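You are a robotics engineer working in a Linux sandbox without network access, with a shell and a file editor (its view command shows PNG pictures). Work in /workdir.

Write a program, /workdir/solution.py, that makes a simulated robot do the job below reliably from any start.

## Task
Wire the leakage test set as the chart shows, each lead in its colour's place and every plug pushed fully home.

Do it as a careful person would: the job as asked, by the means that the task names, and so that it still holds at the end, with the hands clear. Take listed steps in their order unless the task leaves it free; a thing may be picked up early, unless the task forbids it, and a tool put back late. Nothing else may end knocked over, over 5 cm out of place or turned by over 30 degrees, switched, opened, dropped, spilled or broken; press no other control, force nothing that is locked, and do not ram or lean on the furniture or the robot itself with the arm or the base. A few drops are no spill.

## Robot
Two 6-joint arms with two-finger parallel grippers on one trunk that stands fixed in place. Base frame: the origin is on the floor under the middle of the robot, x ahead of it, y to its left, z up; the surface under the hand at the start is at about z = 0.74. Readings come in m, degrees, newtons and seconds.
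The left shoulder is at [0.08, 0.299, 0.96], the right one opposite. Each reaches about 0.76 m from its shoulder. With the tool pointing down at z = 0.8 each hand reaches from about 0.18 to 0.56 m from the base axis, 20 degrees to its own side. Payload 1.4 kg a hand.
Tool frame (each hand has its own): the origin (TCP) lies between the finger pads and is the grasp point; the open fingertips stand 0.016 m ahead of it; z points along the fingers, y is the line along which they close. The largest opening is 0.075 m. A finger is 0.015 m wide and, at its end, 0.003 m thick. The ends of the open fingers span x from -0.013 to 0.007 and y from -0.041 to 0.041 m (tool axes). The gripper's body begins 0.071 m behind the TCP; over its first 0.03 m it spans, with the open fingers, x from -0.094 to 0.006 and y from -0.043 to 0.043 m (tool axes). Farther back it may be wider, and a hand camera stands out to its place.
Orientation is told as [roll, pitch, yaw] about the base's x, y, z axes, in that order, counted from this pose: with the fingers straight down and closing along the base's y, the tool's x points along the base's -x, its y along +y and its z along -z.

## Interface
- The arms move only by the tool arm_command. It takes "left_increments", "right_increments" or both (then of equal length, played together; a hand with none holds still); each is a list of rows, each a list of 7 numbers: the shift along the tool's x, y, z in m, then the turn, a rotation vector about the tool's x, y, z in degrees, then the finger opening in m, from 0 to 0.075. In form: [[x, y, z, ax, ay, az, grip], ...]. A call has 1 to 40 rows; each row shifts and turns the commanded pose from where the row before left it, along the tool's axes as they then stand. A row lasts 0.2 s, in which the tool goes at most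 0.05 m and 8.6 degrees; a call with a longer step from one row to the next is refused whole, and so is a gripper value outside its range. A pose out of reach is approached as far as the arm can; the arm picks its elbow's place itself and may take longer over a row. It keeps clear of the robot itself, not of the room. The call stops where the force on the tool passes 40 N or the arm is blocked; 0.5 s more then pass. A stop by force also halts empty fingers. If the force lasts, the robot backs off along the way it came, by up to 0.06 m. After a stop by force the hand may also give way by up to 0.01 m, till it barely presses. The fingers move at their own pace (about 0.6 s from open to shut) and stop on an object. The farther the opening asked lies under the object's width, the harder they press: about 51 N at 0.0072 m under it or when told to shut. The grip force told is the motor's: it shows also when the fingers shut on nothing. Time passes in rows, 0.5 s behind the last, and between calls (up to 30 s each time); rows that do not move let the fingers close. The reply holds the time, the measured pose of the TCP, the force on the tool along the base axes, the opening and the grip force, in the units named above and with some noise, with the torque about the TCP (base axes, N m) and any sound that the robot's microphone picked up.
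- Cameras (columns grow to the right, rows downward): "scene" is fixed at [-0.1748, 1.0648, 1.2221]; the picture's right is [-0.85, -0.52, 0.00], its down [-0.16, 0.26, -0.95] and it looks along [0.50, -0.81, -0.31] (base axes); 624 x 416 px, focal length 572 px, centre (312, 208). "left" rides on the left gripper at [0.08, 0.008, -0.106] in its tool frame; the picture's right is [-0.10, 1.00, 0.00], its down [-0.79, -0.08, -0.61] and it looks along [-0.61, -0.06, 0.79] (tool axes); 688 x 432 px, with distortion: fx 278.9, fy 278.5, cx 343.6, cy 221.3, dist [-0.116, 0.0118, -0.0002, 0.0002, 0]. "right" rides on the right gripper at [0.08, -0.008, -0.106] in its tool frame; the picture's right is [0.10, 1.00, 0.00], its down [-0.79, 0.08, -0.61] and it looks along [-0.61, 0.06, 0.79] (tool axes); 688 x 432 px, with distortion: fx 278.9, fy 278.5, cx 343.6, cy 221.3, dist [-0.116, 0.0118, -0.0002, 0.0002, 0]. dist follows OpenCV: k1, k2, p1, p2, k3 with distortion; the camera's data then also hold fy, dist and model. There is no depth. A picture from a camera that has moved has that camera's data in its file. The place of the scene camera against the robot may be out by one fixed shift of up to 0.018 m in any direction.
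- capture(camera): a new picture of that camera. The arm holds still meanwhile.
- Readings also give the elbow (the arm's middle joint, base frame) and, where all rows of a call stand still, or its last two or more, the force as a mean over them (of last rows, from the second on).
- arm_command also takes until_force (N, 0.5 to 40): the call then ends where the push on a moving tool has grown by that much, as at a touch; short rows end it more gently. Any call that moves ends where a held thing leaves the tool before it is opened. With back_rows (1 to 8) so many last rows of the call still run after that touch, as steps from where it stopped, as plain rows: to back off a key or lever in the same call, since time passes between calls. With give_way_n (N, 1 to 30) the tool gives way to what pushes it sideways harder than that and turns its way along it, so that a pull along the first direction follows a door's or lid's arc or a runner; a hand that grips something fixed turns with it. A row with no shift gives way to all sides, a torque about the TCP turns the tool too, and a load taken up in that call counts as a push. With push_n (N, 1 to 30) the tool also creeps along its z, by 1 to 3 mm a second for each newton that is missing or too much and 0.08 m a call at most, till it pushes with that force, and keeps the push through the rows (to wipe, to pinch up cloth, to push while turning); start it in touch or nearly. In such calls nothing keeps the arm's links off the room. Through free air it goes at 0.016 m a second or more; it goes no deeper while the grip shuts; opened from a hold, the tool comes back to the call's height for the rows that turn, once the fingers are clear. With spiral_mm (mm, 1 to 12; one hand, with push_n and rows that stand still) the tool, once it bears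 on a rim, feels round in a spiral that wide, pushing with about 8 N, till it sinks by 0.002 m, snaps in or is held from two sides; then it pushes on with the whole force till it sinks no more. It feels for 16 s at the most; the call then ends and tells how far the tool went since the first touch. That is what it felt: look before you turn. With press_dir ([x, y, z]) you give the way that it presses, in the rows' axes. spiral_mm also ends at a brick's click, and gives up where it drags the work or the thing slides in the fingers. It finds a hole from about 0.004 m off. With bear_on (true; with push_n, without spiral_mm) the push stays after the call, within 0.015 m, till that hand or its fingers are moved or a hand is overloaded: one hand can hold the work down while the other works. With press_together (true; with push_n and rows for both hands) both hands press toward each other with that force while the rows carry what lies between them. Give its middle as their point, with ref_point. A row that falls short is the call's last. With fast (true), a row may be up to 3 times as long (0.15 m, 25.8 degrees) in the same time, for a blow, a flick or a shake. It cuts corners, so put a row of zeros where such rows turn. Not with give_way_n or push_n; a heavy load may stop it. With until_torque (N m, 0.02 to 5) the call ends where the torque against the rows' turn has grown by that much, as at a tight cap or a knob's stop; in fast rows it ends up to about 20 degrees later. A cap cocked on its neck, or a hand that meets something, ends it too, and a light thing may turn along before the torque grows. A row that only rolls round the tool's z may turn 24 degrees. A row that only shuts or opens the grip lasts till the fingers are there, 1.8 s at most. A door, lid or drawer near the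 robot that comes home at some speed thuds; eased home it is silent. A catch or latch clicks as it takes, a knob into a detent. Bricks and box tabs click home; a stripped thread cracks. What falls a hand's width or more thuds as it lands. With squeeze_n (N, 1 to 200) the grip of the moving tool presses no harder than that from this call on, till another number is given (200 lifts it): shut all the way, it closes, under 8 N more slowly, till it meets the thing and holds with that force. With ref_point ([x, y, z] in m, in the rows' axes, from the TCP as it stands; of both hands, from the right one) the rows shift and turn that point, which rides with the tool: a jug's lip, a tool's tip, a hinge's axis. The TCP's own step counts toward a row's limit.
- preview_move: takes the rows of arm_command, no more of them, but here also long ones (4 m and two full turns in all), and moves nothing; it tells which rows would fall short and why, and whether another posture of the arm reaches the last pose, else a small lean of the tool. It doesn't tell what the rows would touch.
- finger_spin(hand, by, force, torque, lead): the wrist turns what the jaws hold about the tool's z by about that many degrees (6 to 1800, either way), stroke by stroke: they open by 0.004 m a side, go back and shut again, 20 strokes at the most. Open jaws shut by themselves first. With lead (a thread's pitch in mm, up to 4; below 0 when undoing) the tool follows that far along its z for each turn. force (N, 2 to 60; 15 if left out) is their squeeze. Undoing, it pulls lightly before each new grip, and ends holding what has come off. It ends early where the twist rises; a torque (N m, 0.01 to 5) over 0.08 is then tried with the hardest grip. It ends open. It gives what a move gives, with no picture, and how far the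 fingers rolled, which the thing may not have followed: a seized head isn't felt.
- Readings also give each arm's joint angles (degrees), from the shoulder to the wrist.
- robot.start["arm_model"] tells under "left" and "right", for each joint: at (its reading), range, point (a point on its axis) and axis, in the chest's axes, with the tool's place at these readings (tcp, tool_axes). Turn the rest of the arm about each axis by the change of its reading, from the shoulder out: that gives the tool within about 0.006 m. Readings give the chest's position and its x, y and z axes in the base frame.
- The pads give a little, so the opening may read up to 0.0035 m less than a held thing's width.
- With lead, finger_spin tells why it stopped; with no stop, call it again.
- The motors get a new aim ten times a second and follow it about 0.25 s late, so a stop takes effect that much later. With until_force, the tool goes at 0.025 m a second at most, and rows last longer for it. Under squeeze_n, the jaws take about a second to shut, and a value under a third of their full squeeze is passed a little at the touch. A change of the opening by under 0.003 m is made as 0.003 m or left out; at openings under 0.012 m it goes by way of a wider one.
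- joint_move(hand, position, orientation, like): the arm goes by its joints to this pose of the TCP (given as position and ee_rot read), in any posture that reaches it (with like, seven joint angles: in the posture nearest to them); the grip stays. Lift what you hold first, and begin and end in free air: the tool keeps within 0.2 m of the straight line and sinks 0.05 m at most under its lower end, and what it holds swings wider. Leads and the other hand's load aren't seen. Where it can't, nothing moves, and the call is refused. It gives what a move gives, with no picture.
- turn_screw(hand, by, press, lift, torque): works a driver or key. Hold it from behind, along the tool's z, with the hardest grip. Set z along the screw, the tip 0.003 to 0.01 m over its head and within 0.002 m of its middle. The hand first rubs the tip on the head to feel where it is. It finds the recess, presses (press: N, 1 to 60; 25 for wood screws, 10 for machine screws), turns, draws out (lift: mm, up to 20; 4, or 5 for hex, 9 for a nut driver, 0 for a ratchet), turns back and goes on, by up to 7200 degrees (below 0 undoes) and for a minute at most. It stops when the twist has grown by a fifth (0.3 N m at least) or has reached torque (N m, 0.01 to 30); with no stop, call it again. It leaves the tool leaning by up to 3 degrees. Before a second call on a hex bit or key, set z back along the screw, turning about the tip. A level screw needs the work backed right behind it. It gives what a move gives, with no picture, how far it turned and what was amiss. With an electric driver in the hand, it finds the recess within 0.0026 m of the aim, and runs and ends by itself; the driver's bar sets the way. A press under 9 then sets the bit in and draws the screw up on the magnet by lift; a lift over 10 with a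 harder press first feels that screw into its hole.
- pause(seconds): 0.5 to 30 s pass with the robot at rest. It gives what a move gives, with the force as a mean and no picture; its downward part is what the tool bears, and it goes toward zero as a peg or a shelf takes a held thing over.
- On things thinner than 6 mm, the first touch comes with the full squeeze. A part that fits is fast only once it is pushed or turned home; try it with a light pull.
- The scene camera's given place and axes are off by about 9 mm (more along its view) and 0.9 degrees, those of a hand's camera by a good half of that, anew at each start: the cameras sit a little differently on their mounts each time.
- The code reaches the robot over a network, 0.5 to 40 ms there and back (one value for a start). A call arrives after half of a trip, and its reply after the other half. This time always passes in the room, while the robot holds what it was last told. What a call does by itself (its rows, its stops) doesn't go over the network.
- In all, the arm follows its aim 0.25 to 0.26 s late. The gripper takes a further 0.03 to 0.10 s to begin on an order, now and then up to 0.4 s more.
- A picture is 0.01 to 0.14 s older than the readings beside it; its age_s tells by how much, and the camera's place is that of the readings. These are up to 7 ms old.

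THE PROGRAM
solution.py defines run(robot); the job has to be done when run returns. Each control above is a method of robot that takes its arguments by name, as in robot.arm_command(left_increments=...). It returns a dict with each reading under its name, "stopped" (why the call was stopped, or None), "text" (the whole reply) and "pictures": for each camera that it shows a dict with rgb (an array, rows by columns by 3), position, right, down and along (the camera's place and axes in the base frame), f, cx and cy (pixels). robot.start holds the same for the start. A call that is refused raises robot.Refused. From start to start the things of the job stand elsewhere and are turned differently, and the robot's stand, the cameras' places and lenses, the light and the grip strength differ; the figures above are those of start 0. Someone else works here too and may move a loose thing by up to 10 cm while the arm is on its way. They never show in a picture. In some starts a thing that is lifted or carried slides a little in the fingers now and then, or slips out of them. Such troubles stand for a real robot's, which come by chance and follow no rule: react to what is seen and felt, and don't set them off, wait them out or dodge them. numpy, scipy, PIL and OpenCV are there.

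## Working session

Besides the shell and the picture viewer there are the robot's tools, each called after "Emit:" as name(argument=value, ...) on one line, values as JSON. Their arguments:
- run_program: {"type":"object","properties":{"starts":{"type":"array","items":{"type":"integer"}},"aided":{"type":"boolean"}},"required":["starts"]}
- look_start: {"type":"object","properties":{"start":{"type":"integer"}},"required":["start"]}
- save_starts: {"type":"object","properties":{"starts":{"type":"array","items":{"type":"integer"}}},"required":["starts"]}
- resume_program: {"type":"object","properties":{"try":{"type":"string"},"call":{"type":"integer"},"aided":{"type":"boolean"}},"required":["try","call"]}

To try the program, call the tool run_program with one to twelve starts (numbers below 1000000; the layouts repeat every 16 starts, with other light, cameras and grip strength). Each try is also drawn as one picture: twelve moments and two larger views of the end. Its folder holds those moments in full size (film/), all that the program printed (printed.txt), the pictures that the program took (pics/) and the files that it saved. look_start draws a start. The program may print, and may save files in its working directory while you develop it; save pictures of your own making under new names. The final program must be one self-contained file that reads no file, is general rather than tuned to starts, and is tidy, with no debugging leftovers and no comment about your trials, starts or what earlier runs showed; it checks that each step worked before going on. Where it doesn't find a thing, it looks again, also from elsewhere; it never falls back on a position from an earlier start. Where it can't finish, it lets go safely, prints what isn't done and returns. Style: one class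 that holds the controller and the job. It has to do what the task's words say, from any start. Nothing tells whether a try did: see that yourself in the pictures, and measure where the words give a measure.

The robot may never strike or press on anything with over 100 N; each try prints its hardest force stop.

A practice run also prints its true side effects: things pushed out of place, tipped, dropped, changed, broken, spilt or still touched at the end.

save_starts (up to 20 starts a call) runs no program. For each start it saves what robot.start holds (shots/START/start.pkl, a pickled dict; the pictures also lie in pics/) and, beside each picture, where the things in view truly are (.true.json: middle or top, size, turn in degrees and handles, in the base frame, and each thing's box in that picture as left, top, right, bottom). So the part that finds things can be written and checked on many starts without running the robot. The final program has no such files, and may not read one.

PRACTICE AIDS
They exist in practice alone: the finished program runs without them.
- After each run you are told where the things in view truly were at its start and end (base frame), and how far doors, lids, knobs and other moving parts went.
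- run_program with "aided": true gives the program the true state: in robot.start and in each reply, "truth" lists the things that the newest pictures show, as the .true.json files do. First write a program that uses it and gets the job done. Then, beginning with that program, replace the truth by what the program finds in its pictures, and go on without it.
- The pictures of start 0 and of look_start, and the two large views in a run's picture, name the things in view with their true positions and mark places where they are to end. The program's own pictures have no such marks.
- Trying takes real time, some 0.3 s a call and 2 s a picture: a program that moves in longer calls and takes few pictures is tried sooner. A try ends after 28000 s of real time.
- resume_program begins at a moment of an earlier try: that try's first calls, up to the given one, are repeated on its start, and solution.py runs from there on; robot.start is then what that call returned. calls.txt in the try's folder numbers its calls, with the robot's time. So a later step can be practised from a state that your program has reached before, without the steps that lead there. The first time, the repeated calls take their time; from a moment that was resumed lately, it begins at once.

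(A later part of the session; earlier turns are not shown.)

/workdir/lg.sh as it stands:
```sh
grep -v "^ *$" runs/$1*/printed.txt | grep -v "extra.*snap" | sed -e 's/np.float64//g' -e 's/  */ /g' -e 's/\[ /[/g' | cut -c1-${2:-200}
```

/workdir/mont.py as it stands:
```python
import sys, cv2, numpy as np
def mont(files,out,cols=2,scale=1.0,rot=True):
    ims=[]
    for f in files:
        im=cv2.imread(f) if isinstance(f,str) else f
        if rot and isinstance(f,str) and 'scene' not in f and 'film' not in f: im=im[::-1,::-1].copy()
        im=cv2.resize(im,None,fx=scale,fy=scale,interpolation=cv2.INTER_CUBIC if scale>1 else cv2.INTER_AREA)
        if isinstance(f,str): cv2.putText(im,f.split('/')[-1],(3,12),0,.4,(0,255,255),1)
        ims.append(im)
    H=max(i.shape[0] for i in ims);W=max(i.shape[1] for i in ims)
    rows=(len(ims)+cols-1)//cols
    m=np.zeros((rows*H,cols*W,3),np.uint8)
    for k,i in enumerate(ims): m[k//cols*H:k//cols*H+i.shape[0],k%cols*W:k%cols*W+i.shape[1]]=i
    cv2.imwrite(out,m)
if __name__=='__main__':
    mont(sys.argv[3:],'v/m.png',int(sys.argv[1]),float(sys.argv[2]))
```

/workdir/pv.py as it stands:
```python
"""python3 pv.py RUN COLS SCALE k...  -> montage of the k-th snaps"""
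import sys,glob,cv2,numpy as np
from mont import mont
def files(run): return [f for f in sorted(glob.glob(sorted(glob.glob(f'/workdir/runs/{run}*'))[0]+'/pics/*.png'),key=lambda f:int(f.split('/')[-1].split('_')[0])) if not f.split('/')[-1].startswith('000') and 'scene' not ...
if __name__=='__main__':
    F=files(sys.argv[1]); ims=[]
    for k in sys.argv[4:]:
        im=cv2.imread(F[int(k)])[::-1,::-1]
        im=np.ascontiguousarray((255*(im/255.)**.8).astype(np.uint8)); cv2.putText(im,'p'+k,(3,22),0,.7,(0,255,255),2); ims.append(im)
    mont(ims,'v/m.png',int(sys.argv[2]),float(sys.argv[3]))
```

Emit:
run_program(starts=[11,12,14,26,32,19], aided=true)

```text
start 11: the program ran to its end; ended at 853 s after 525 calls; force stops 0; side effects: none; picture: runs/020_start11/film.png
truly, at the start (base frame, m): blue test lead middle [0.318, 0.224, 0.743]; blue banana plug middle [0.437, 0.21, 0.747], turned -108.0 degrees; blue banana plug middle [0.423, 0.166, 0.747], turned -108.0 degrees; black test lead middle [0.299, 0.048, 0.743]; black banana plug middle [0.408, 0.099, 0.747], turned -76.0 degrees; black banana plug middle [0.419, 0.054, 0.747], turned -76.0 degrees; green test lead middle [0.312, -0.053, 0.743]; green banana plug middle [0.418, 0.005, 0.747], turned -72.0 degrees; green banana plug middle [0.432, -0.039, 0.747], turned -72.0 degrees; red test lead middle [0.314, -0.163, 0.743]; red banana plug middle [0.427, -0.114, 0.747], turned -78.0 degrees; red banana plug middle [0.429, -0.161, 0.747], turned -74.0 degrees; yellow test lead middle [0.28, -0.237, 0.744]; yellow banana plug middle [0.398, -0.222, 0.747], turned -90.0 degrees; yellow banana plug middle [0.398, -0.266, 0.747], turned -95.0 degrees; green pointer knob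 middle [0.31, -0.31, 0.749], turned -75.0 degrees
truly, at the end (base frame, m): blue test lead middle [0.396, -0.148, 0.77]; blue banana plug middle [0.482, -0.228, 0.78], turned -90.0 degrees; blue banana plug middle [0.482, -0.052, 0.78], turned -90.0 degrees; black test lead middle [0.375, 0.082, 0.757]; black banana plug middle [0.482, 0.183, 0.78], turned -89.0 degrees; black banana plug middle [0.482, -0.012, 0.78], turned -90.0 degrees; green test lead middle [0.37, -0.14, 0.758]; green banana plug middle [0.482, -0.092, 0.78], turned -90.0 degrees; green banana plug middle [0.482, -0.148, 0.78], turned -90.0 degrees; red test lead middle [0.367, 0.114, 0.759]; red banana plug middle [0.482, 0.143, 0.78], turned -90.0 degrees; red banana plug middle [0.482, 0.083, 0.78], turned -90.0 degrees; yellow test lead middle [0.379, -0.071, 0.764]; yellow banana plug middle [0.482, 0.043, 0.78], turned -90.0 degrees; yellow banana plug middle [0.482, -0.188, 0.78], turned -90.0 degrees; yellow switch deck middle [0.307, -0.369, 0.767], turned -110.0 degrees
                                                                                                                                                                                                                                                                                                                                                                                                                                                                                                                                                                                                                                                                                                                                                                                                                                                                                                                                                                                                                                                                                                                                                                                                                                                                                                                                                                          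                                                                                                                                                                                                                                                                                                                                                                                                                                                                                                                                                                                                                                                                                                                                                                                                                                                                                                                                                                                                                                                                                                                                                                                                                faulty []

start 12: the program ran to its end; ended at 921 s after 603 calls; force stops 0; side effects: none; picture: runs/020_start12/film.png
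truly, at the start (base frame, m): blue test lead middle [0.258, 0.302, 0.743]; blue banana plug middle [0.376, 0.328, 0.747], turned -89.0 degrees; blue banana plug middle [0.377, 0.282, 0.747], turned -89.0 degrees; black test lead middle [0.302, 0.186, 0.743]; black banana plug middle [0.422, 0.193, 0.747], turned -98.0 degrees; black banana plug middle [0.415, 0.147, 0.747], turned -98.0 degrees; green test lead middle [0.32, 0.026, 0.743]; green banana plug middle [0.414, 0.1, 0.747], turned -63.0 degrees; green banana plug middle [0.435, 0.059, 0.747], turned -63.0 degrees; red test lead middle [0.265, -0.03, 0.744]; red banana plug middle [0.382, -0.003, 0.747], turned -88.0 degrees; red banana plug middle [0.383, -0.049, 0.747], turned -89.0 degrees; yellow test lead middle [0.29, -0.121, 0.743]; yellow banana plug middle [0.409, -0.111, 0.747], turned -96.0 degrees; yellow banana plug middle [0.404, -0.157, 0.747], turned -96.0 degrees; green pointer knob middle [0.31, -0.21, 0.749], turned -75.0 degrees
truly, at the end (base frame, m): blue test lead middle [0.392, -0.042, 0.77]; blue banana plug middle [0.483, -0.128, 0.78], turned -90.0 degrees; blue banana plug middle [0.482, 0.048, 0.78], turned -90.0 degrees; black test lead middle [0.374, 0.187, 0.759]; black banana plug middle [0.482, 0.283, 0.78], turned -90.0 degrees; black banana plug middle [0.482, 0.088, 0.78], turned -90.0 degrees; green test lead middle [0.367, -0.025, 0.758]; green banana plug middle [0.482, 0.008, 0.78], turned -90.0 degrees; green banana plug middle [0.482, -0.048, 0.78], turned -90.0 degrees; red test lead middle [0.366, 0.217, 0.76]; red banana plug middle [0.482, 0.243, 0.78], turned -90.0 degrees; red banana plug middle [0.482, 0.183, 0.78], turned -90.0 degrees; yellow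 test lead middle [0.379, 0.029, 0.764]; yellow banana plug middle [0.482, 0.143, 0.78], turned -90.0 degrees; yellow banana plug middle [0.482, -0.088, 0.78], turned -90.0 degrees; dial panel middle [0.33, -0.438, 0.768], turned -90.0 degrees
                                                                                                                                                                                                                                                                                                                                                                                                                                                                                                                                                                                                                                                                                                                                                                                                                                                                                                                                                                                                                                                                                                                                                                                                                                                                                                                                                                                                                                                                                                                                                                                                                                                                                                                                                                                                                                                                                                                                                                                                                                                                                                                                                                                                                                            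                                                                                                                                                                                                                                                                                                                                              faulty []

start 14: the program ran to its end; ended at 1345 s after 827 calls; force stops 0; side effects: none; picture: runs/020_start14/film.png
truly, at the start (base frame, m): blue test lead middle [0.367, 0.197, 0.743]; blue banana plug middle [0.484, 0.222, 0.747], turned -89.0 degrees; blue banana plug middle [0.485, 0.176, 0.747], turned -89.0 degrees; black test lead middle [0.281, 0.073, 0.743]; black banana plug middle [0.399, 0.095, 0.747], turned -91.0 degrees; black banana plug middle [0.398, 0.049, 0.747], turned -91.0 degrees; green test lead middle [0.357, -0.043, 0.743]; green banana plug middle [0.47, -0.003, 0.747], turned -82.0 degrees; green banana plug middle [0.477, -0.049, 0.747], turned -82.0 degrees; red test lead middle [0.286, -0.131, 0.743]; red banana plug middle [0.397, -0.081, 0.747], turned -76.0 degrees; red banana plug middle [0.403, -0.126, 0.747], turned -78.0 degrees; yellow test lead middle [0.319, -0.2, 0.744]; yellow banana plug middle [0.439, -0.2, 0.747], turned -101.0 degrees; yellow banana plug middle [0.43, -0.245, 0.747], turned -102.0 degrees; green pointer knob middle [0.36, -0.31, 0.749], turned -75.0 degrees
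truly, at the end (base frame, m): blue test lead middle [0.441, -0.136, 0.759]; blue banana plug middle [0.533, -0.228, 0.78], turned -90.0 degrees; blue banana plug middle [0.532, -0.052, 0.78], turned -90.0 degrees; black test lead middle [0.425, 0.085, 0.756]; black banana plug middle [0.532, 0.183, 0.78], turned -90.0 degrees; black banana plug middle [0.532, -0.012, 0.78], turned -90.0 degrees; green test lead middle [0.44, -0.129, 0.763]; green banana plug middle [0.532, -0.092, 0.78], turned -90.0 degrees; green banana plug middle [0.532, -0.148, 0.78], turned -90.0 degrees; red test lead middle [0.432, 0.072, 0.762]; red banana plug middle [0.532, 0.143, 0.78], turned -90.0 degrees; red banana plug middle [0.532, 0.083, 0.78], turned -84.0 degrees; yellow test lead middle [0.447, -0.061, 0.766]; yellow banana plug middle [0.531, -0.188, 0.78], turned -86.0 degrees; yellow banana plug middle [0.532, 0.043, 0.78], turned -86.0 degrees; yellow switch deck middle [0.357, -0.369, 0.767], turned -110.0 degrees
                                                                                                                                                                                                                                                                                                                                                                                                                                                                                                                                                                                                                                                                                                                                                                                                                                                                                                                                                                                                                                                                                                                                                                                                                                                                                                                                                                                                                           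                                                                                                                                                                                                                                                                                                                                                                                                                                                                                                                                                                                                                                                                                                                                                                                                                                                                                                                                                                                                                                                                                                                                                               faulty []

start 26: the program ran to its end; ended at 926 s after 592 calls; force stops 0; side effects: none; picture: runs/020_start26/film.png
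truly, at the start (base frame, m): blue test lead middle [0.315, 0.192, 0.743]; blue banana plug middle [0.435, 0.195, 0.747], turned -100.0 degrees; blue banana plug middle [0.427, 0.15, 0.747], turned -100.0 degrees; black test lead middle [0.315, 0.089, 0.743]; black banana plug middle [0.433, 0.114, 0.747], turned -89.0 degrees; black banana plug middle [0.433, 0.068, 0.747], turned -89.0 degrees; green test lead middle [0.287, -0.025, 0.743]; green banana plug middle [0.407, -0.016, 0.747], turned -97.0 degrees; green banana plug middle [0.401, -0.062, 0.747], turned -97.0 degrees; red test lead middle [0.315, -0.15, 0.743]; red banana plug middle [0.425, -0.103, 0.747], turned -78.0 degrees; red banana plug middle [0.435, -0.148, 0.747], turned -78.0 degrees; yellow test lead middle [0.259, -0.186, 0.744]; yellow banana plug middle [0.379, -0.19, 0.747], turned -103.0 degrees; yellow banana plug middle [0.369, -0.235, 0.747], turned -103.0 degrees; green pointer knob middle [0.31, -0.31, 0.749], turned -75.0 degrees
truly, at the end (base frame, m): blue test lead middle [0.395, -0.148, 0.769]; blue banana plug middle [0.482, -0.228, 0.78], turned -90.0 degrees; blue banana plug middle [0.482, -0.052, 0.78], turned -90.0 degrees; black test lead middle [0.375, 0.083, 0.757]; black banana plug middle [0.482, 0.183, 0.78], turned -90.0 degrees; black banana plug middle [0.482, -0.012, 0.78], turned -90.0 degrees; green test lead middle [0.367, -0.121, 0.757]; green banana plug middle [0.482, -0.092, 0.78], turned -90.0 degrees; green banana plug middle [0.483, -0.148, 0.78], turned -90.0 degrees; red test lead middle [0.366, 0.114, 0.759]; red banana plug middle [0.482, 0.143, 0.78], turned -90.0 degrees; red banana plug middle [0.482, 0.083, 0.78], turned -90.0 degrees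; yellow test lead middle [0.379, -0.07, 0.763]; yellow banana plug middle [0.482, 0.043, 0.78], turned -90.0 degrees; yellow banana plug middle [0.483, -0.188, 0.78], turned -90.0 degrees; yellow switch deck middle [0.307, -0.369, 0.767], turned -110.0 degrees
                                                                                                                                                                                                                                                                                                                                                                                                                                                                                                                                                                                                                                                                                                                                                                                                                                                                                                                                                                                                                                                                                                                                                                                                                                                                                                                                                                                                                                                                                                                                                                                                                                                                                                                                                                                                                                                                                                                                                                                                                                                                                                                                                                                                                          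                                                                                                                                                                                                                                                                                                                                                                faulty []

start 32: the program ran to its end; ended at 876 s after 543 calls; force stops 1, the hardest at 47 N; side effects: none; picture: runs/020_start32/film.png
truly, at the start (base frame, m): blue test lead middle [0.37, 0.304, 0.743]; blue banana plug middle [0.475, 0.361, 0.747], turned -72.0 degrees; blue banana plug middle [0.49, 0.317, 0.747], turned -72.0 degrees; black test lead middle [0.282, 0.244, 0.743]; black banana plug middle [0.404, 0.253, 0.747], turned -97.0 degrees; black banana plug middle [0.395, 0.205, 0.747], turned -97.0 degrees; green test lead middle [0.303, 0.134, 0.744]; green banana plug middle [0.42, 0.159, 0.747], turned -87.0 degrees; green banana plug middle [0.421, 0.113, 0.747], turned -94.0 degrees; red test lead middle [0.346, 0.092, 0.743]; red banana plug middle [0.456, 0.043, 0.747], turned -125.0 degrees; red banana plug middle [0.429, 0.006, 0.747], turned -123.0 degrees; yellow test lead middle [0.286, -0.046, 0.743]; yellow banana plug middle [0.406, -0.042, 0.747], turned -99.0 degrees; yellow banana plug middle [0.398, -0.088, 0.747], turned -99.0 degrees; dial panel middle [0.38, -0.388, 0.768], turned -90.0 degrees
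truly, at the end (base frame, m): blue test lead middle [0.442, 0.009, 0.77]; blue banana plug middle [0.532, -0.078, 0.78], turned -90.0 degrees; blue banana plug middle [0.532, 0.098, 0.78], turned -90.0 degrees; black test lead middle [0.424, 0.236, 0.758]; black banana plug middle [0.532, 0.333, 0.78], turned -90.0 degrees; black banana plug middle [0.532, 0.138, 0.78], turned -90.0 degrees; green test lead middle [0.417, 0.025, 0.757]; green banana plug middle [0.532, 0.058, 0.78], turned -90.0 degrees; green banana plug middle [0.532, 0.002, 0.78], turned -90.0 degrees; red test lead middle [0.417, 0.259, 0.76]; red banana plug middle [0.532, 0.293, 0.78], turned -90.0 degrees; red banana plug middle [0.532, 0.233, 0.78], turned -90.0 degrees; yellow test lead middle [0.429, 0.079, 0.764]; yellow banana plug middle [0.532, 0.193, 0.78], turned -90.0 degrees; yellow banana plug middle [0.532, -0.038, 0.78], turned -90.0 degrees; dial panel middle [0.38, -0.388, 0.768], turned -90.0 degrees
                                                                                                                                                                                                                                                                                                                                                                                                                                                                                                                                                                                                                                                                                                                                                                                                                                                                                                                                                                                                                                                                                                                                                                                                                                                                                                                                                                                                                                             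                                                                                                                                                                                                                                                                                                                                                                                                                                                                                                                                                                                                                                                                                                                                                                                                                                                                                                                                                                                                                                                                                                                                             faulty []

start 19: the program ran to its end; ended at 1055 s after 715 calls; force stops 0; side effects: none; picture: runs/020_start19/film.png
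truly, at the start (base frame, m): blue test lead middle [0.308, 0.147, 0.743]; blue banana plug middle [0.421, 0.189, 0.747], turned -81.0 degrees; blue banana plug middle [0.427, 0.144, 0.747], turned -83.0 degrees; black test lead middle [0.304, 0.079, 0.744]; black banana plug middle [0.422, 0.1, 0.747], turned -89.0 degrees; black banana plug middle [0.422, 0.053, 0.747], turned -95.0 degrees; green test lead middle [0.362, -0.049, 0.743]; green banana plug middle [0.472, 0.0, 0.747], turned -77.0 degrees; green banana plug middle [0.482, -0.045, 0.747], turned -77.0 degrees; red test lead middle [0.325, -0.145, 0.743]; red banana plug middle [0.432, -0.09, 0.747], turned -74.0 degrees; red banana plug middle [0.444, -0.134, 0.747], turned -74.0 degrees; yellow test lead middle [0.319, -0.206, 0.744]; yellow banana plug middle [0.44, -0.211, 0.747], turned -102.0 degrees; yellow banana plug middle [0.427, -0.256, 0.747], turned -103.0 degrees; green pointer knob middle [0.36, -0.31, 0.749], turned -75.0 degrees
truly, at the end (base frame, m): blue test lead middle [0.443, -0.141, 0.769]; blue banana plug middle [0.532, -0.228, 0.78], turned -90.0 degrees; blue banana plug middle [0.532, -0.052, 0.78], turned -90.0 degrees; black test lead middle [0.424, 0.086, 0.76]; black banana plug middle [0.532, 0.183, 0.78], turned -90.0 degrees; black banana plug middle [0.532, -0.012, 0.78], turned -90.0 degrees; green test lead middle [0.418, -0.125, 0.757]; green banana plug middle [0.533, -0.092, 0.78], turned -90.0 degrees; green banana plug middle [0.532, -0.148, 0.78], turned -90.0 degrees; red test lead middle [0.416, 0.116, 0.76]; red banana plug middle [0.532, 0.143, 0.78], turned -90.0 degrees; red banana plug middle [0.532, 0.083, 0.78], turned -90.0 degrees;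 yellow test lead middle [0.429, -0.071, 0.764]; yellow banana plug middle [0.532, 0.043, 0.78], turned -90.0 degrees; yellow banana plug middle [0.532, -0.188, 0.78], turned -90.0 degrees; yellow switch deck middle [0.357, -0.369, 0.767], turned -110.0 degrees
                                                                                                                                                                                                                                                                                                                                                                                                                                                                                                                                                                                                                                                                                                                                                                                                                                                                                                                                                                                                                                                                                                                                                                                                                                                                                                                                                                                                                                                                                                                                                                                                                                                                                                                                                                                                                                                                                                                                                                                                                                                                                                                                                                                                                          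                                                                                                                                                                                                                                                                                                                                                                faulty []
```

```bash
cd /workdir; python3 sm.py 020 | cut -c1-260; grep -h "look" runs/020*/trace.txt | grep "^   look" | awk '{n++; if($2==0) z++; if($3>2) b++; if($3>4) c++} END{print n,z,b,c}'
```

```text
== 020_start11
blue None l t0/28 VIA n62 p27 h-18 q1.00 laid[-118.9 200. 7. ]
green None l t0/28 VIA n79 p32 h17 q1.00 laid[-118.9 10. 7. ]
black 0 l t0/28 n98 p37 h14 q0.75 |1 1 -1 F18/10 d18.7
black 4 l t0/28 n136 p46 h-41 q0.79 |0 0 0 F18/8 d19.8
red 1 l t0/28 n172 p55 h12 q1.00 |1 0 -0 F18/8 d18.9
red 2 r t0/28 n207 p64 h-62 q1.00 |0 1 0 F18/8 d20.3
green 7 r t0/28 n245 p73 h17 q1.00 |0 0 -0 F18/8 d18.8
green 6 r t0/28 n292 p84 h56 q1.00 |1 1 -0 F16/7 d19.0
yellow 3 r t0/28 n327 p93 h-2 q1.00 |1 1 -1 F18/8 d20.5
yellow 8 r t0/28 n363 p102 h-65 q1.00 |-0 0 0 F16/7 d17.3
blue 5 l t0/28 n399 p112 h-8 q1.00 |-0 1 1 F16/7 d19.9
blue 9 l t15/14 VIA n451 p124 h32 q0.81 ERR[3.4, 0.5, -1.7] tilt84 SL-3.0/-0.63 HID0.00/0.26/1.00 laid[-168. -150. 7.]
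blue 9 r t0/28 n482 p130 h-65 q0.97 |1 0 0 F18/10 d18.9 OUT4:0.62/-1.1
['black', 'red', 'green', 'yellow', 'blue']
real 1513 68 222
faulty []
== 020_start12
green None l t0/28 VIA n56 p25 h27 q1.00 laid[-118.6 10. 7. ]
black 0 l t0/28 n75 p30 h-8 q0.82 STOP96(the arm was blocked) |1 1 -0 F18/8 d8.8 NOSNAP SL2.7/-0.12 SL3.0/-0.18 STOP114(the arm was blocked) |-5 1 3 F18/8 d-1.6 NOSNAP SL4.2/-0.76 SL4.2/-0.33 SL4.2/-0.72 SL4.0/-0.71 SL4.0/-0.54 SL4.0/-0.28 STOP170(the arm was 
black 4 l t0/28 n203 p51 h-46 q0.81 |-2 0 -0 F18/10 d17.5
red 1 l t0/28 n242 p60 h1 q1.00 |1 1 -0 F18/8 d18.4
red 2 l t0/28 n277 p69 h-72 q1.00 |-0 1 0 F18/9 d17.4
green 7 l t0/28 n318 p78 h27 q1.00 |0 0 0 F18/8 d19.7
green 6 r t0/28 n353 p87 h58 q1.00 |-0 0 0 F18/8 d19.4
yellow 3 l t0/28 n393 p96 h-6 q1.00 |-0 1 -0 F16/7 d18.2
yellow 8 r t0/28 n427 p105 h-60 q1.00 |1 0 -0 F18/10 d20.1
blue 5 l t0/28 n475 p116 h1 q1.00 |1 0 -0 F12/5 d1.7 NOSNAP |1 0 -1 F18/10 d19.9
blue 9 l t0/28 VIA n530 p129 h56 q0.99 ERR[-1.4, -0.8, 3.0] tilt86 laid[-117.1 -200. 7. ]
blue 9 r t0/28 n558 p135 h-65 q0.98 tilt82 |1 1 0 F18/8 d18.4
['black', 'red', 'green', 'yellow', 'blue']
real 1691 64 219
faulty []
== 020_start14
blue None l t0/28 VIA n62 p27 h1 q1.00 laid[-119.3 210. 7. ]
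green None l t0/28 VIA n81 p32 h8 q1.00 laid[-119.1 10. 7. ]
black 0 l t0/28 n100 p37 h-0 q0.86 |1 0 -0 F18/10 d18.2
black 4 l t0/28 n142 p47 h-66 q0.88 |0 0 -0 F18/10 d20.5
red 1 l t0/28 n185 p57 h14 q1.00 |-0 1 0 F16/7 d17.5
red 2 l t0/28 n223 p66 h-38 q1.00 |-0 1 0 F19/14 d19.0
green 7 r t0/28 n265 p75 h7 q1.00 |0 0 -0 F18/8 d18.4
green 6 r t0/28 n301 p84 h55 q1.00 |-0 0 -1 F18/8 d18.1
yellow DRAW r t30/28 VIA STOP344(nged by as much as was asked)
yellow DRAW r t30/28 VIA STOP363(nged by as much as was asked)
yellow DRAW l t0/28 VIA FALSE:yellow p101 q0.99
yellow 8 r t0/28 n389 p103 h-76 q0.85 HID0.40/0.67/0.81 STOP408(nged by as much as was asked) laid[-138.5 -20. 7. ]
yellow 8 r t0/28 n419 p109 h-70 q0.89 HID0.11/0.46/0.83 STOP434(nged by as much as was asked) laid[-148.5 -20. 7. ]
yellow 8 r t0/28 n445 p115 h-68 q0.83 454 {'heard': 'pop'} |-0 0 1 F16/7 d16.9 FALSE:yellow p122 q0.99
yellow 3 l t30/28 n485 p124 h-164 q0.55 |-3 0 1 F18/8 d15.5
blue 5 l t0/28 n522 p133 h4 q1.00 |2 1 -1 F18/8 d22.0
blue 9 l t0/28 VIA n562 p144 h43 q0.80 laid[-138.6 -180. 7. ] SHORT580
blue 9 r t0/28 n589 p150 h-74 q1.00 tilt85 |-1 0 1 F16/7 d17.7 OUT6:0.00/12.0 OUT6:0.00/12.0 OUT6:0.00/12.0 OUT6:0.00/12.0 OUT6:0.00/12.0
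green DRAW r t0/28 VIA 668 {'heard': 'pop'}
green 6 r t0/28 n678 p180 h-23 q0.66 HID0.79/0.47/0.90 STOP689(nged by as much as was asked) laid[-198.9 0. 7. ]
green 6 r t0/28 n700 p186 h11 q0.71 HID0.27/0.11/0.93 STOP716(nged by as much as was asked) laid[-198.9 0. 7. ]
green 6 r t0/28 n727 p192 h16 q0.72 |-0 -0 0 F18/8 d16.8 OUT8:1.00/1.1 OUT5:0.00/12.0 OUT5:0.00/12.0 OUT5:0.00/12.0 OUT5:0.00/12.0 OUT5:0.00/12.0
blue 5 r t0/28 n785 p210 h37 q0.98 tilt82 |-1 -0 0 F18/8 d16.8 OUT8:0.97/1.1
['black', 'red', 'green', 'yellow', 'blue']
real 2862 104 256
faulty []
== 020_start19
blue None l t0/28 VIA n58 p25 h7 q1.00 laid[-198.5 180. 7. ]
green None l t0/28 VIA n78 p30 h13 q1.00 laid[-118.5 10. 7. ]
black 0 l t0/28 n96 p35 h1 q0.83 |1 0 0 F16/7 d17.9
black 4 l t0/28 n131 p44 h-54 q0.80 |-0 0 0 F18/8 d19.4
red 1 l t0/28 n183 p56 h16 q1.00 |-0 1 0 F16/7 d17.6
red 2 l t0/28 n220 p65 h-63 q1.00 |-2 1 1 F18/9 d16.7
green 7 r t0/28 n259 p74 h13 q1.00 |0 0 -0 F18/9 d17.6
green 6 r t0/28 n298 p83 h55 q1.00 |1 0 -0 F18/8 d18.6
yellow 3 r t0/28 n337 p93 h-13 q1.00 |1 0 0 F16/7 d20.6
yellow 8 r t0/28 n404 p106 h-67 q1.00 |0 -0 0 F16/7 d17.7
blue 5 r t0/28 n442 p116 h21 q0.45 SL2.2/-0.84 SL2.2/-0.45 |2 -0 -4 F12/5 d3.4 NOSNAP SL2.2/-0.43 SL2.2/-0.38 SL3.0/-0.17 SL2.2/-0.56 |2 0 -2 F12/5 d4.6 NOSNAP SL3.2/-0.55 SL4.0/-0.03 SL3.7/-0.23 SL3.7/-0.12 |0 -0 -0 F12/5 d2.5 NOSNAP SL3.5/-0.37 SL3.5/-0.44 S
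blue 9 r t0/28 SHORT562 SHORT563 n566 p143 h63 q1.00 tilt79 SHORT568 SHORT569 SHORT570 SHORT572 SHORT573 SHORT574 SHORT576 SHORT577 SHORT578 SHORT580 SHORT581 SHORT582 SHORT584 SHORT585 SHORT586 GAP0 SHORT589 SHORT590 SHORT591
blue 9 r t-15/28 SHORT598 SHORT599 n602 p147 h63 q0.97 ERR[-0.8, -1.0, 3.0] tilt79 SHORT604 SHORT605 SHORT606 SHORT607 SHORT608 SHORT610 SHORT611 SHORT612 SHORT614 SHORT615 SHORT616 SHORT618 SHORT619 SHORT620 SHORT622 SHORT623 SHORT624 GAP0 SHORT627 SHORT628 S
blue 9 l t0/28 VIA n642 p153 h63 q0.98 tilt79 SHORT653 SHORT654 laid[-147.9 -190. 7. ] SHORT663
blue 9 r t0/28 n672 p159 h-81 q0.97 tilt80 |2 0 -1 F18/10 d19.6 OUT4:0.70/-0.4
['black', 'red', 'green', 'yellow', 'blue']
real 1940 77 244
faulty []
== 020_start26
blue None l t0/28 VIA n62 p27 h-10 q1.00 laid[-117.4 190. 7. ]
blue None l t0/28 VIA n80 p32 h-9 q1.00 laid[-67.4 240. 7. ]
blue None l t0/28 VIA n98 p37 h-1 q1.00 laid[-127.4 210. 7. ]
black 4 l t0/28 n120 p44 h1 q0.76 |0 1 -2 F16/7 d20.3
black 0 l t0/28 n161 p53 h43 q0.65 |1 0 -0 F16/7 d19.0
red 1 l t0/28 n197 p62 h12 q1.00 |1 1 0 F18/8 d18.9
red 2 l t0/28 n233 p71 h-50 q1.00 |-1 1 1 F18/10 d18.5
green 7 r t0/28 n276 p80 h-7 q1.00 |-0 -0 0 F16/7 d18.0
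green 6 r t0/28 n312 p90 h45 q1.00 |0 0 -0 F18/8 d18.5
yellow 3 r t0/28 n352 p99 h-11 q1.00 |1 -0 0 F12/5 d3.5 NOSNAP |1 0 -0 F16/7 d20.5
yellow 8 r t0/28 n422 p113 h-67 q1.00 tilt87 |0 0 -0 F16/7 d18.3
blue 5 l t0/28 n459 p122 h2 q1.00 |0 0 0 F16/7 d20.2
blue 9 l t0/14 VIA n498 p133 h43 q1.00 tilt83 SHORT509 SHORT510 laid[-166.9 -150. 7. ] SHORT524
blue 9 r t0/28 n533 p139 h-65 q1.00 SL-1.0/0.17 |1 -0 1 F12/5 d2.6 NOSNAP |2 0 -0 F19/14 d19.7
['black', 'red', 'green', 'yellow', 'blue']
real 1685 74 226
faulty []
== 020_start32
blue None l t0/28 VIA n54 p24 h18 q1.00 laid[-121.4 200. 7. ]
black 0 l t0/28 n76 p31 h-6 q0.73 |2 1 -0 F18/10 d19.4
black 4 l t0/28 n113 p40 h-66 q0.65 |1 0 -0 F18/9 d18.7
red 1 l t0/28 n151 p49 h-35 q1.00 |-0 1 -0 F18/8 d17.4
red 2 l t0/28 n187 p59 h-75 q1.00 |0 1 0 F18/10 d17.2
green 7 l t0/28 n228 p69 h-13 q0.99 |-1 1 1 F16/7 d18.9
green 6 l t0/28 n272 p80 h2 q0.75 STOP277(nged by as much as was asked) STOP281(nged by as much as was asked) STOP289(ool passed its limit at 47 N) GAP4
green 6 l t0/28 n299 p84 h43 q0.86 |0 0 -1 F18/10 d19.8
yellow 3 l t0/28 n342 p94 h-9 q0.99 |1 1 -0 F18/10 d19.3
yellow 8 l t0/28 n382 p103 h-71 q0.99 |-1 1 0 F16/7 d19.1
blue 5 l t0/28 n421 p112 h22 q0.72 |-2 0 0 F18/8 d16.4
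blue 9 l t0/28 VIA n472 p123 h44 q0.88 tilt78 laid[-118.4 -200. 7. ]
blue 9 r t0/28 n496 p129 h-60 q1.00 tilt84 |1 1 0 F18/10 d18.8 OUT4:0.65/-0.1
['black', 'red', 'green', 'yellow', 'blue']
real 1650 66 240
faulty []
856 10 72 12
```

```bash
cd /workdir; bash lg.sh 020_start12 330 | sed -n '/^black 0/,/^black 4/p' | grep -v "slide\|way" | cut -c1-330 | head -40; awk '$1>=88 && $1<=118' runs/020_start12/trace.txt | grep -v look\  | cut -c1-110
```

```text
black 0 left 0 28 True
 flat black n75 p30 [-76.4 116.2 7.2] h-8 p0.9 q0.842 gap24.2 err [-0. 0. 0.4] 0 tilt 90
 hover black n75 p30 [-76.4 116.2 7.2] h-8 p0.9 q0.821 gap24.2 err [-0. 0. 0.4] 0 tilt 90
 shut black n82 p31 [-76.4 116.5 7.2] h-8 p0.9 q0.005 gap12.9 err [0. 0.4 0.4] 0 tilt 90
 lifted black n84 p32 [-85.9 116.9 47.5] h-8 p1.0 q0.000 gap12.9 err [0.5 0.7 0.6] 0 tilt 90
 hidden 0.00 0.05 1.42
 near black n86 p33 [-51.9 203.9 40.6] h0 p-0.0 q0.000 gap12.9 err [0.6 1. -0.4] 0 tilt 89
 near black n88 p34 [-37.9 205.3 40. ] h-0 p-0.1 q0.000 gap12.9 err [0.6 1.3 -0. ] -0 tilt 89
 [stop] 96 stopped in row 5 (left hand): the arm was blocked
 press 0/0/0:1.0(-2,0,0) 4/0/0:4.9(-5,-0,-1) 7/0/0:11.0(-7,0,0) 10/0/0:13.2(-14,0,1) 12/0/0:13.7(-17,0,3) 14/0/0:14.1(-21,-1,4) 16/0/0:15.0(-25,1,5) 18/0/0:8.8(1,-0,-4) False
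 near black n99 p35 [-52.3 206.9 43.9] h-0 p1.3 q0.000 gap12.9 err [-4.8 0.9 2.1] -0 tilt 91
 near black n106 p36 [-37.4 205.8 40.8] h0 p-0.1 q0.000 gap12.9 err [-4.9 0.8 2.8] 0 tilt 91
 [stop] 114 stopped in row 5 (left hand): the arm was blocked
 press 0/0/0:-4.4(-9,0,11) 4/0/0:-3.8(-13,1,11) 7/0/0:-3.9(-8,0,2) 10/0/0:0.9(-8,0,-3) 12/0/0:3.1(-14,1,0) 14/0/0:3.6(-19,1,6) 16/0/0:4.5(-22,1,6) 18/0/0:-1.6(1,-1,0) False
 near black n117 p37 [-46.8 205.2 41.5] h0 p1.9 q0.000 gap12.9 err [-7.3 1.2 3.8] 0 tilt 93
 near black n127 p38 [-39.9 204.2 41.3] h-0 p-0.7 q0.000 gap12.9 err [-6.4 1.2 4.2] -0 tilt 90
 near black n137 p39 [-39.9 204.6 40.6] h-0 p-0.8 q0.000 gap12.9 err [-6.4 0.6 3.5] 1 tilt 90
 near black n147 p40 [-39.9 205. 41. ] h-0 p-0.6 q0.000 gap12.9 err [-6.4 1. 3.9] 1 tilt 90
 near black n157 p41 [-39.9 205.7 40.2] h-0 p-0.9 q0.000 gap12.9 err [-6.4 0.7 3.1] -0 tilt 90
 near black n167 p42 [-39.8 205.9 40.9] h0 p-0.6 q0.000 gap12.9 err [-6.3 0.9 3.8] 0 tilt 90
 [stop] 170 stopped in row 4 (left hand): the arm was blocked
 press 0/0/0:-6.5(-21,-1,3) 4/0/0:-6.4(-21,-1,1) 7/0/0:-18.6(-0,-0,-1) False
 near black n173 p43 [-41.1 207. 42.6] h0 p2.0 q0.000 gap12.9 err [-1.6 1. -0.1] 0 tilt 93
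 near black n177 p44 [-36. 207. 38.8] h0 p0.3 q0.000 gap12.9 err [-1.5 1.1 -0.2] 0 tilt 91
 near black n181 p45 [-37.3 206.1 37.2] h0 p-0.2 q0.000 gap12.9 err [-1.8 1.1 0.2] 0 tilt 91
 near black n183 p46 [-35.8 206. 38.6] h0 p-0.1 q0.000 gap12.9 err [-1.3 1. 0.6] 0 tilt 91
 press 0/0/0:-1.0(-4,1,3) 4/0/0:-0.8(-10,-0,7) 7/0/0:-0.4(-10,1,2) 10/0/0:0.6(-13,0,8) 12/0/0:10.0(-9,0,-4) 14/0/0:16.4(-16,-0,-4) 16/0/0:16.4(-25,-0,9) True
 out 0 [[0.7105, -0.0013], [0.75, -0.0007], [0.4474, 0.0106], [0.4605, 0.0109]]
 in black n195 p47 [-16. 205.5 40. ] h0 p0.0 q0.000 gap23.9 err [0.5 0.5 -0. ] 0 tilt 90
 found black n199 p49 [-72.1 75.8 7.1] h-46 p0.2 q0.791 gap74.7 err [0.9 0.7 0.1] 0 tilt 90
black 4 left 0 28 True
89 135.1 l lean<press<insert<advance 4 [-45.8 206.2  37.1] [-2  0  0] g12.9 
90 136.6 l lean<press<insert<advance 5 [-40.9 206.8  37.9] [-5  0 -1] g12.9 
91 138.1 l lean<press<insert<advance 5 [-33.9 207.5  37.5] [-7  0  0] g12.9 
92 139.6 l lean<press<insert<advance 5 [-31.  208.   38.6] [-14   0   1] g12.9 
93 141.1 l lean<press<insert<advance 5 [-30.1 208.3  39.1] [-17   0   3] g12.9 
94 142.6 l lean<press<insert<advance 5 [-29.1 208.3  39.6] [-21  -1   4] g12.9 
95 144.1 l lean<press<insert<advance 5 [-27.7 207.7  40.1] [-25   1   5] g12.9 
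96 145.6 l lean<press<insert<advance 5 [-33.5 207.8  38.8] [ 1  0 -4] g12.9 stopped in r
97 146.9 l lean<press<insert<advance 4 [-33.3 206.4  37.1] [-1  0  3] g12.9 
98 148.3 l follow<move<shift<insert 4 [-60.9 206.8  38.4] [ 2  0 -2] g12.9 
100 149.7 l follow<move<line_up<insert 4 [-46.3 205.7  35.2] [-2  0  1] g12.9 
101 150.6 l follow<move<settle<line_up 2 [-46.2 205.3  35.3] [-3  0  3] g12.9 
102 151.5 l follow<move<settle<line_up 2 [-46.1 206.4  35.3] [-3  0  6] g12.9 
103 152.4 l follow<move<settle<line_up 2 [-46.1 205.8  35.1] [-6  1  8] g12.9 
104 153.3 l follow<move<settle<line_up 2 [-46.2 205.8  35.1] [-7  1  8] g12.9 
105 154.2 l follow<move<settle<line_up 2 [-46.4 205.4  34.1] [-4  0 10] g12.9 
107 155.6 l lean<press<insert<advance 4 [-46.4 205.9  31.6] [-9  0 11] g12.9 
108 157.1 l lean<press<insert<advance 5 [-44.8 207.1  32.1] [-13   1  11] g12.9 
109 158.4 l lean<press<insert<advance 4 [-44.1 206.5  32.8] [-8  0  2] g12.9 
110 159.9 l lean<press<insert<advance 5 [-38.6 206.3  34.8] [-8  0 -3] g12.9 
111 161.3 l lean<press<insert<advance 4 [-35.9 206.3  35.5] [-14   1   0] g12.9 
112 162.8 l lean<press<insert<advance 5 [-34.9 206.4  35.5] [-19   1   6] g12.9 
113 164.3 l lean<press<insert<advance 5 [-33.4 207.8  36.1] [-22   1   6] g12.9 
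114 165.8 l lean<press<insert<advance 5 [-39.1 207.8  35.1] [ 1 -1  0] g12.9 stopped in r
115 167.2 l lean<press<insert<advance 4 [-38.7 206.4  33.4] [1 0 1] g12.9 
116 168.3 l follow<move<shift<insert 3 [-53.5 205.   34.5] [ 2  0 -1] g12.9 
118 169.7 l follow<move<line_up<insert 3 [-46.6 205.1  36.4] [-1  0 -2] g12.9 
```

```bash
cd /workdir; grep -l "was blocked" runs/*/printed.txt; ls runs/020_start12; sed -n '94,98p;168,171p' runs/020_start12/calls.txt | cut -c1-700; cat runs/0{17,18,20}*/printed.txt | grep "^   press" | grep -o " 1[68]/0/0:[^ ]*" | sed 's/.* \([0-9]*\)\/0\/0:.*(\(-*[0-9]*\),.*/\1 \2/' | sort -k1,1n -k2,2n | uniq -c | awk '{printf "%s:%s x%s  ",$2,$3,$1}'
```

```text
runs/007_start1/printed.txt
runs/009_start1/printed.txt
runs/011_start1/printed.txt
runs/012_start1/printed.txt
runs/015_start1/printed.txt
runs/015_start17/printed.txt
runs/015_start21/printed.txt
runs/015_start23/printed.txt
runs/020_start12/printed.txt
calls.txt
end.pkl
film
film.png
pics
printed.txt
solution.py
state195.pkl
state234.pkl
state269.pkl
state310.pkl
state344.pkl
state384.pkl
state418.pkl
state466.pkl
state48.pkl
state518.pkl
state549.pkl
state67.pkl
trace.txt
views.pkl
94 142.6 s arm_command
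95 144.1 s arm_command
96 145.6 s arm_command
97 146.9 s arm_command
98 148.3 s arm_command
168 211.7 s arm_command
169 213.2 s arm_command
170 214.7 s arm_command
171 216.0 s arm_command
16:-25 x2  16:-24 x1  16:-23 x1  16:-22 x7  16:-21 x13  16:-20 x17  16:-19 x15  16:-18 x15  16:-17 x15  16:-16 x16  16:-15 x10  16:-14 x9  16:-13 x5  16:-12 x2  16:-11 x6  16:-10 x1  18:-25 x2  18:-24 x4  18:-23 x5  18:-22 x30  18:-21 x13  18:-20 x16  18:-19 x3  18:-18 x10  18:-17 x3  18:-16 x3  18:-15 x4  18:-12 x1  18:-10 x1  18:1 x2  
```

```bash
cd /workdir; grep -h -A2 "was blocked" runs/01[1-5]*/printed.txt | grep -v "^--" | cut -c1-420 | head -30; cat runs/0{17,18,20}*/printed.txt | grep "^   press" | grep -o "[0-9]*/[-0-9]*/[-0-9]*:[^ ]*(-2[5-9],[^ ]*" | tr '\n' ' '
```

```text
   [stop] 30 stopped in row 4 (left hand): the arm was blocked; the commanded pose is now the measured one
   [stop] 247 stopped in row 5 (left hand): the arm was blocked; the commanded pose is now the measured one
   press 0/0/0:-5.5(-22,1,2) 4/0/0:-18.3(-1,0,-1) False
   slide [ 0.  -0.9  4.7] [-0.4 -1.2 -0.3] 0.48
   [stop] 302 stopped in row 4 (left hand): the arm was blocked; the commanded pose is now the measured one
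   press 0/0/0:-2.6(-23,-0,1) 4/0/0:-20.1(-0,-0,-1) False
   slide [ 0.  -0.8  4.6] [-0.4 -4.3 -0.4] 0.36
   [stop] 356 stopped in row 4 (left hand): the arm was blocked; the commanded pose is now the measured one
   press 0/0/0:-20.3(-2,0,-1) False
   slide [ 0.  -0.7  4.5] [-0.5 -5.3 -0.8] 0.33
   [stop] 400 stopped in row 3 (left hand): the arm was blocked; the commanded pose is now the measured one
   press 0/0/0:-20.8(-1,-1,-0) False
   slide [-0.  -1.1 -4.1] [ 0.2  2.1 -1. ] 0.26
   [stop] 440 stopped in row 2 (left hand): the arm was blocked; the commanded pose is now the measured one
 near red n441 p69 [-50.3 167.8  32.6] h0 p-3.3 q0.000 gap12.9 err [-12.9   2.8 -12.9] 0 tilt 109
 near red n451 p70 [-40.9 166.4  38.6] h0 p-1.6 q0.000 gap12.9 err [ -9.4   2.4 -12.6] 0 tilt 111
   [stop] 513 stopped in row 5 (left hand): the arm was blocked; the commanded pose is now the measured one
   press 0/0/0:-0.4(-18,1,-1) 4/0/0:-0.6(-21,-0,-1) 7/0/0:-0.3(-16,0,-1) 10/0/0:-14.8(-1,-0,-1) False
 found red n531 p78 [-128.6  -92.9    6.9] h-59 p-0.5 q0.838 gap75.0 err [ 0.8  0.8 -0.1] 1 tilt 90
   [stop] 894 stopped in row 1 (left hand): the arm was blocked; the commanded pose is now the measured one
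 near yellow n895 p127 [-52.   65.2  34.2] h-0 p-3.8 q0.000 gap12.9 err [-13.5   2.2  -3.4] 1 tilt 86
 near yellow n905 p128 [-45.4  66.5  40.8] h-1 p-1.7 q0.000 gap12.9 err [-13.9   1.4  -1.5] 0 tilt 88
   [stop] 920 stopped in row 4 (left hand): the arm was blocked; the commanded pose is now the measured one
   press 0/0/0:-3.4(-14,1,-6) 4/0/0:-2.0(-17,2,-7) 7/0/0:-1.9(-13,1,-8) 10/0/0:-1.9(-16,-1,-4) 12/0/0:-8.8(1,-0,-4) False
   slide [ 0.  -0.8  0.8] [-0.3 -1.9 -0.5] 0.36
   [stop] 1056 stopped in row 4 (left hand): the arm was blocked; the commanded pose is now the measured one
   press 0/0/0:-6.0(-21,-1,4) 4/0/0:-5.9(-25,-0,6) 7/0/0:-6.0(-18,-1,3) 10/0/0:-21.2(-2,0,-1) False
 found yellow n1068 p146 [ -91.  -165.6    7. ] h-48 p-0.8 q0.960 gap75.0 err [ 0.7  0.1 -1.2] -2 tilt 86
   [stop] 430 stopped in row 1 (right hand): the arm was blocked
 found blue n431 p110 [-132.2 -150.9    7.2] h-34 p0.1 q0.392 gap75.0 err [-0.1  0.4  0.2] -21 tilt 90
18/2/0:14.3(-26,8,-6) 18/0/0:13.8(-25,0,-0) 18/2/0:15.6(-28,4,-2) 16/0/0:15.0(-25,1,5) 16/0/0:16.4(-25,-0,9) 18/0/0:19.7(-25,5,0) 
```

```bash
cd /workdir; bash lg.sh 020_start14 200 | sed -n '/^green 6 right 0 28/,$p' | grep -v "slide\|way\|near\|press\|lifted\| in " | cut -c1-150 | sed -n 5,48p; python3 pv.py 020_start14 3 0.66 93 94 96 97 99 101
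```

```text
 hidden 0.03 0.00 0.98
 out 6 [[0.9605, -0.0004], [0.9474, -0.0003], [0.5789, 0.0019], [0.5, 0.0068]]
 found yellow n338 p92 [-42.8 -99.2 7. ] h-66 p-0.1 q0.942 gap74.9 err [-0.4 0.1 0. ] -1 tilt 90
 found yellow n338 p92 [-164.5 19.5 7.2] h-150 p-1.2 q0.910 gap74.9 err [1.1 4.3 -2. ] 8 tilt 72
yellow DRAW right 30 28 False
 found yellow n350 p95 [-173.1 16. 12.9] h-159 p-1.5 q0.999 gap74.9 err [-1. -0.1 4.7] 0 tilt 83
 found yellow n350 p95 [-20.9 -86. 6.9] h-48 p-0.2 q0.880 gap74.9 err [1.8 -0.3 -1.1] -1 tilt 90
yellow DRAW right 30 28 False
 found yellow n369 p98 [-172.5 17.1 10.7] h-161 p-10.8 q0.999 gap74.9 err [-0.4 1.3 1.1] -2 tilt 83
 found yellow n369 p98 [-18.4 -87.5 7. ] h-56 p0.6 q0.836 gap74.9 err [3.4 -1.6 -2. ] -0 tilt 90
yellow DRAW left 0 28 False
 found yellow n384 p101 [-173.5 16.1 15.3] h-156 p15.8 q0.992 gap74.9 err [-0.9 -0.2 9.6] 2 tilt 84
 found yellow n384 p101 [-77.2 -72.4 7.1] h-76 p-0.3 q0.944 gap74.9 err [0.8 0.4 -1. ] -0 tilt 90
yellow 8 right 0 28 True
 flat yellow n389 p103 [-78.2 -74.1 7.2] h-78 p1.0 q0.882 gap24.0 err [-0.4 -1.4 -0.6] -2 tilt 90
 hover yellow n389 p103 [-78.3 -72.4 8.7] h-76 p0.7 q0.855 gap24.0 err [-0.3 0.4 0.8] -0 tilt 90
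 shut yellow n405 p104 [-71.1 -70.7 8.9] h-77 p0.7 q0.009 gap13.1 err [-1.2 2.1 1. ] -44 tilt 88
 hidden 0.40 0.67 0.81
 laid yellow n411 p105 [-138.5 -20. 7. ] h-6 p0.0 q0.000 gap24.0 err [51. -33.9 -1. ] -28 tilt 84
 found yellow n415 p107 [-173. 16.3 11.2] h-158 p-2.3 q0.998 gap74.9 err [0.1 0.1 2.8] -0 tilt 84
 found yellow n415 p107 [-72.5 -67. 7. ] h-70 p0.1 q0.776 gap74.9 err [1.4 -1. -1. ] -0 tilt 90
yellow 8 right 0 28 True
 flat yellow n419 p109 [-73.4 -67.7 7.1] h-72 p0.7 q0.750 gap24.0 err [0.2 -1.8 -0.8] -2 tilt 90
 hover yellow n419 p109 [-73.9 -65.2 9.2] h-70 p0.7 q0.887 gap24.0 err [-0. 0.8 1.3] -0 tilt 90
 shut yellow n431 p110 [-72.3 -64.7 9.2] h-70 p0.7 q0.007 gap13.1 err [-0.4 -0.7 2.3] -18 tilt 90
 hidden 0.11 0.46 0.83
 laid yellow n437 p111 [-148.5 -20. 7. ] h-6 p0.0 q0.000 gap24.3 err [41. -33.9 -1. ] -28 tilt 85
 found yellow n441 p113 [-172.7 16.4 11.5] h-158 p3.9 q0.995 gap74.9 err [0.4 0.3 4. ] -0 tilt 85
 found yellow n441 p113 [-79.9 -49.2 7.1] h-69 p0.3 q0.697 gap74.9 err [2.1 -1.2 -1.9] -1 tilt 90
yellow 8 right 0 28 True
 flat yellow n445 p115 [-81.9 -51.1 7.1] h-71 p0.3 q0.618 gap24.0 err [-0. -3.1 -1.8] -3 tilt 90
 hover yellow n445 p115 [-82.5 -47.6 10. ] h-68 p0.1 q0.828 gap24.0 err [-0.4 0.5 1.1] -0 tilt 90
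 shut yellow n453 p116 [-80.3 -46.7 10.1] h-68 p0.1 q0.008 gap13.1 err [-0.1 1.4 3.1] -13 tilt 90
 [extra] 454 {'heard': 'pop'}
 hidden 0.00 0.05 0.86
 out 8 [[0.9737, 0.0], [0.9737, 0.0001], [0.6053, 0.0025], [0.5132, 0.0068]]
 found yellow n480 p122 [-173.9 18.6 12.8] h-164 p5.6 q0.990 gap74.9 err [-1. 0.3 6.6] -1 tilt 89
yellow 3 left 30 28 True
 flat yellow n485 p124 [-172.7 15.2 7.3] h-164 p0.2 q0.986 gap33.0 err [0.1 -3.1 0.3] -1 tilt 89
 hover yellow n485 p124 [-171.9 16.2 8.7] h-164 p-1.8 q0.551 gap33.0 err [1. -2.3 1.4] -1 tilt 89
 shut yellow n491 p125 [-169.6 14. 8.7] h-133 p-1.8 q0.007 gap12.8 err [1.6 -1.2 1.4] 26 tilt 89
 hidden 0.00 0.06 0.51
 out 3 [[0.987, 0.0003], [0.987, 0.0004], [0.5455, 0.0071], [0.5844, 0.007]]
 found blue n518 p131 [-63.4 244.1 6.9] h2 p-0.4 q1.000 gap74.9 err [1.1 0.3 -0.1] 1 tilt 90
```

View /workdir/v/m.png

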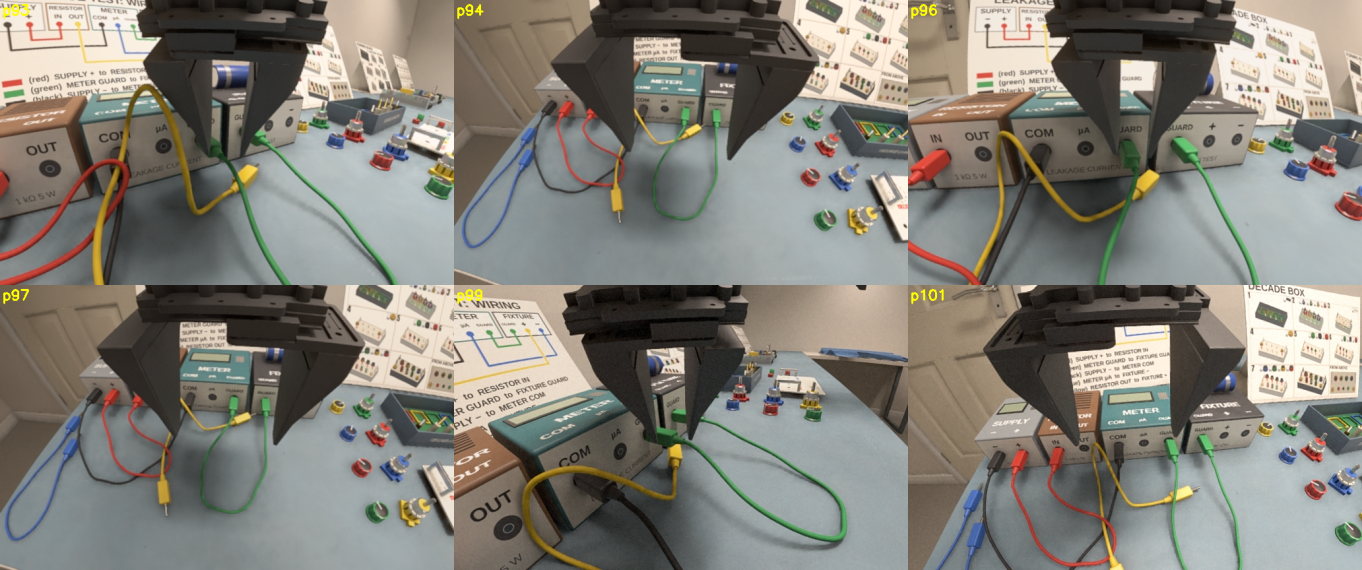

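```bash
cd /workdir; python3 pv.py 020_start14 3 0.66 22 23 54 55 57 63 64 66 73; bash lg.sh 020_start14 200 | sed -n '/^red 1/,/^green 7/p' | grep "found\|stop\|hover"
```

```text
 hover red n185 p57 [-151.9 -60.5 8.9] h14 p0.3 q1.000 gap23.7 err [-0.6 0.6 1.9] 0 tilt 90
 found red n218 p64 [-132.9 -116.3 7. ] h-38 p-0.5 q0.964 gap74.9 err [0.8 0.5 -0.1] 0 tilt 90
 hover red n223 p66 [-133.5 -117.1 7.3] h-38 p0.9 q0.998 gap23.7 err [0.2 -0.4 0.5] -0 tilt 90
 found green n260 p73 [-118.6 12.1 9.7] h4 p2.0 q1.000 gap74.9 err [-0.1 -0.2 3. ] -1 tilt 90
 found green n260 p73 [-70.6 -27.7 7. ] h8 p-0.4 q0.991 gap74.9 err [0.8 0.5 -0.1] 0 tilt 90
```

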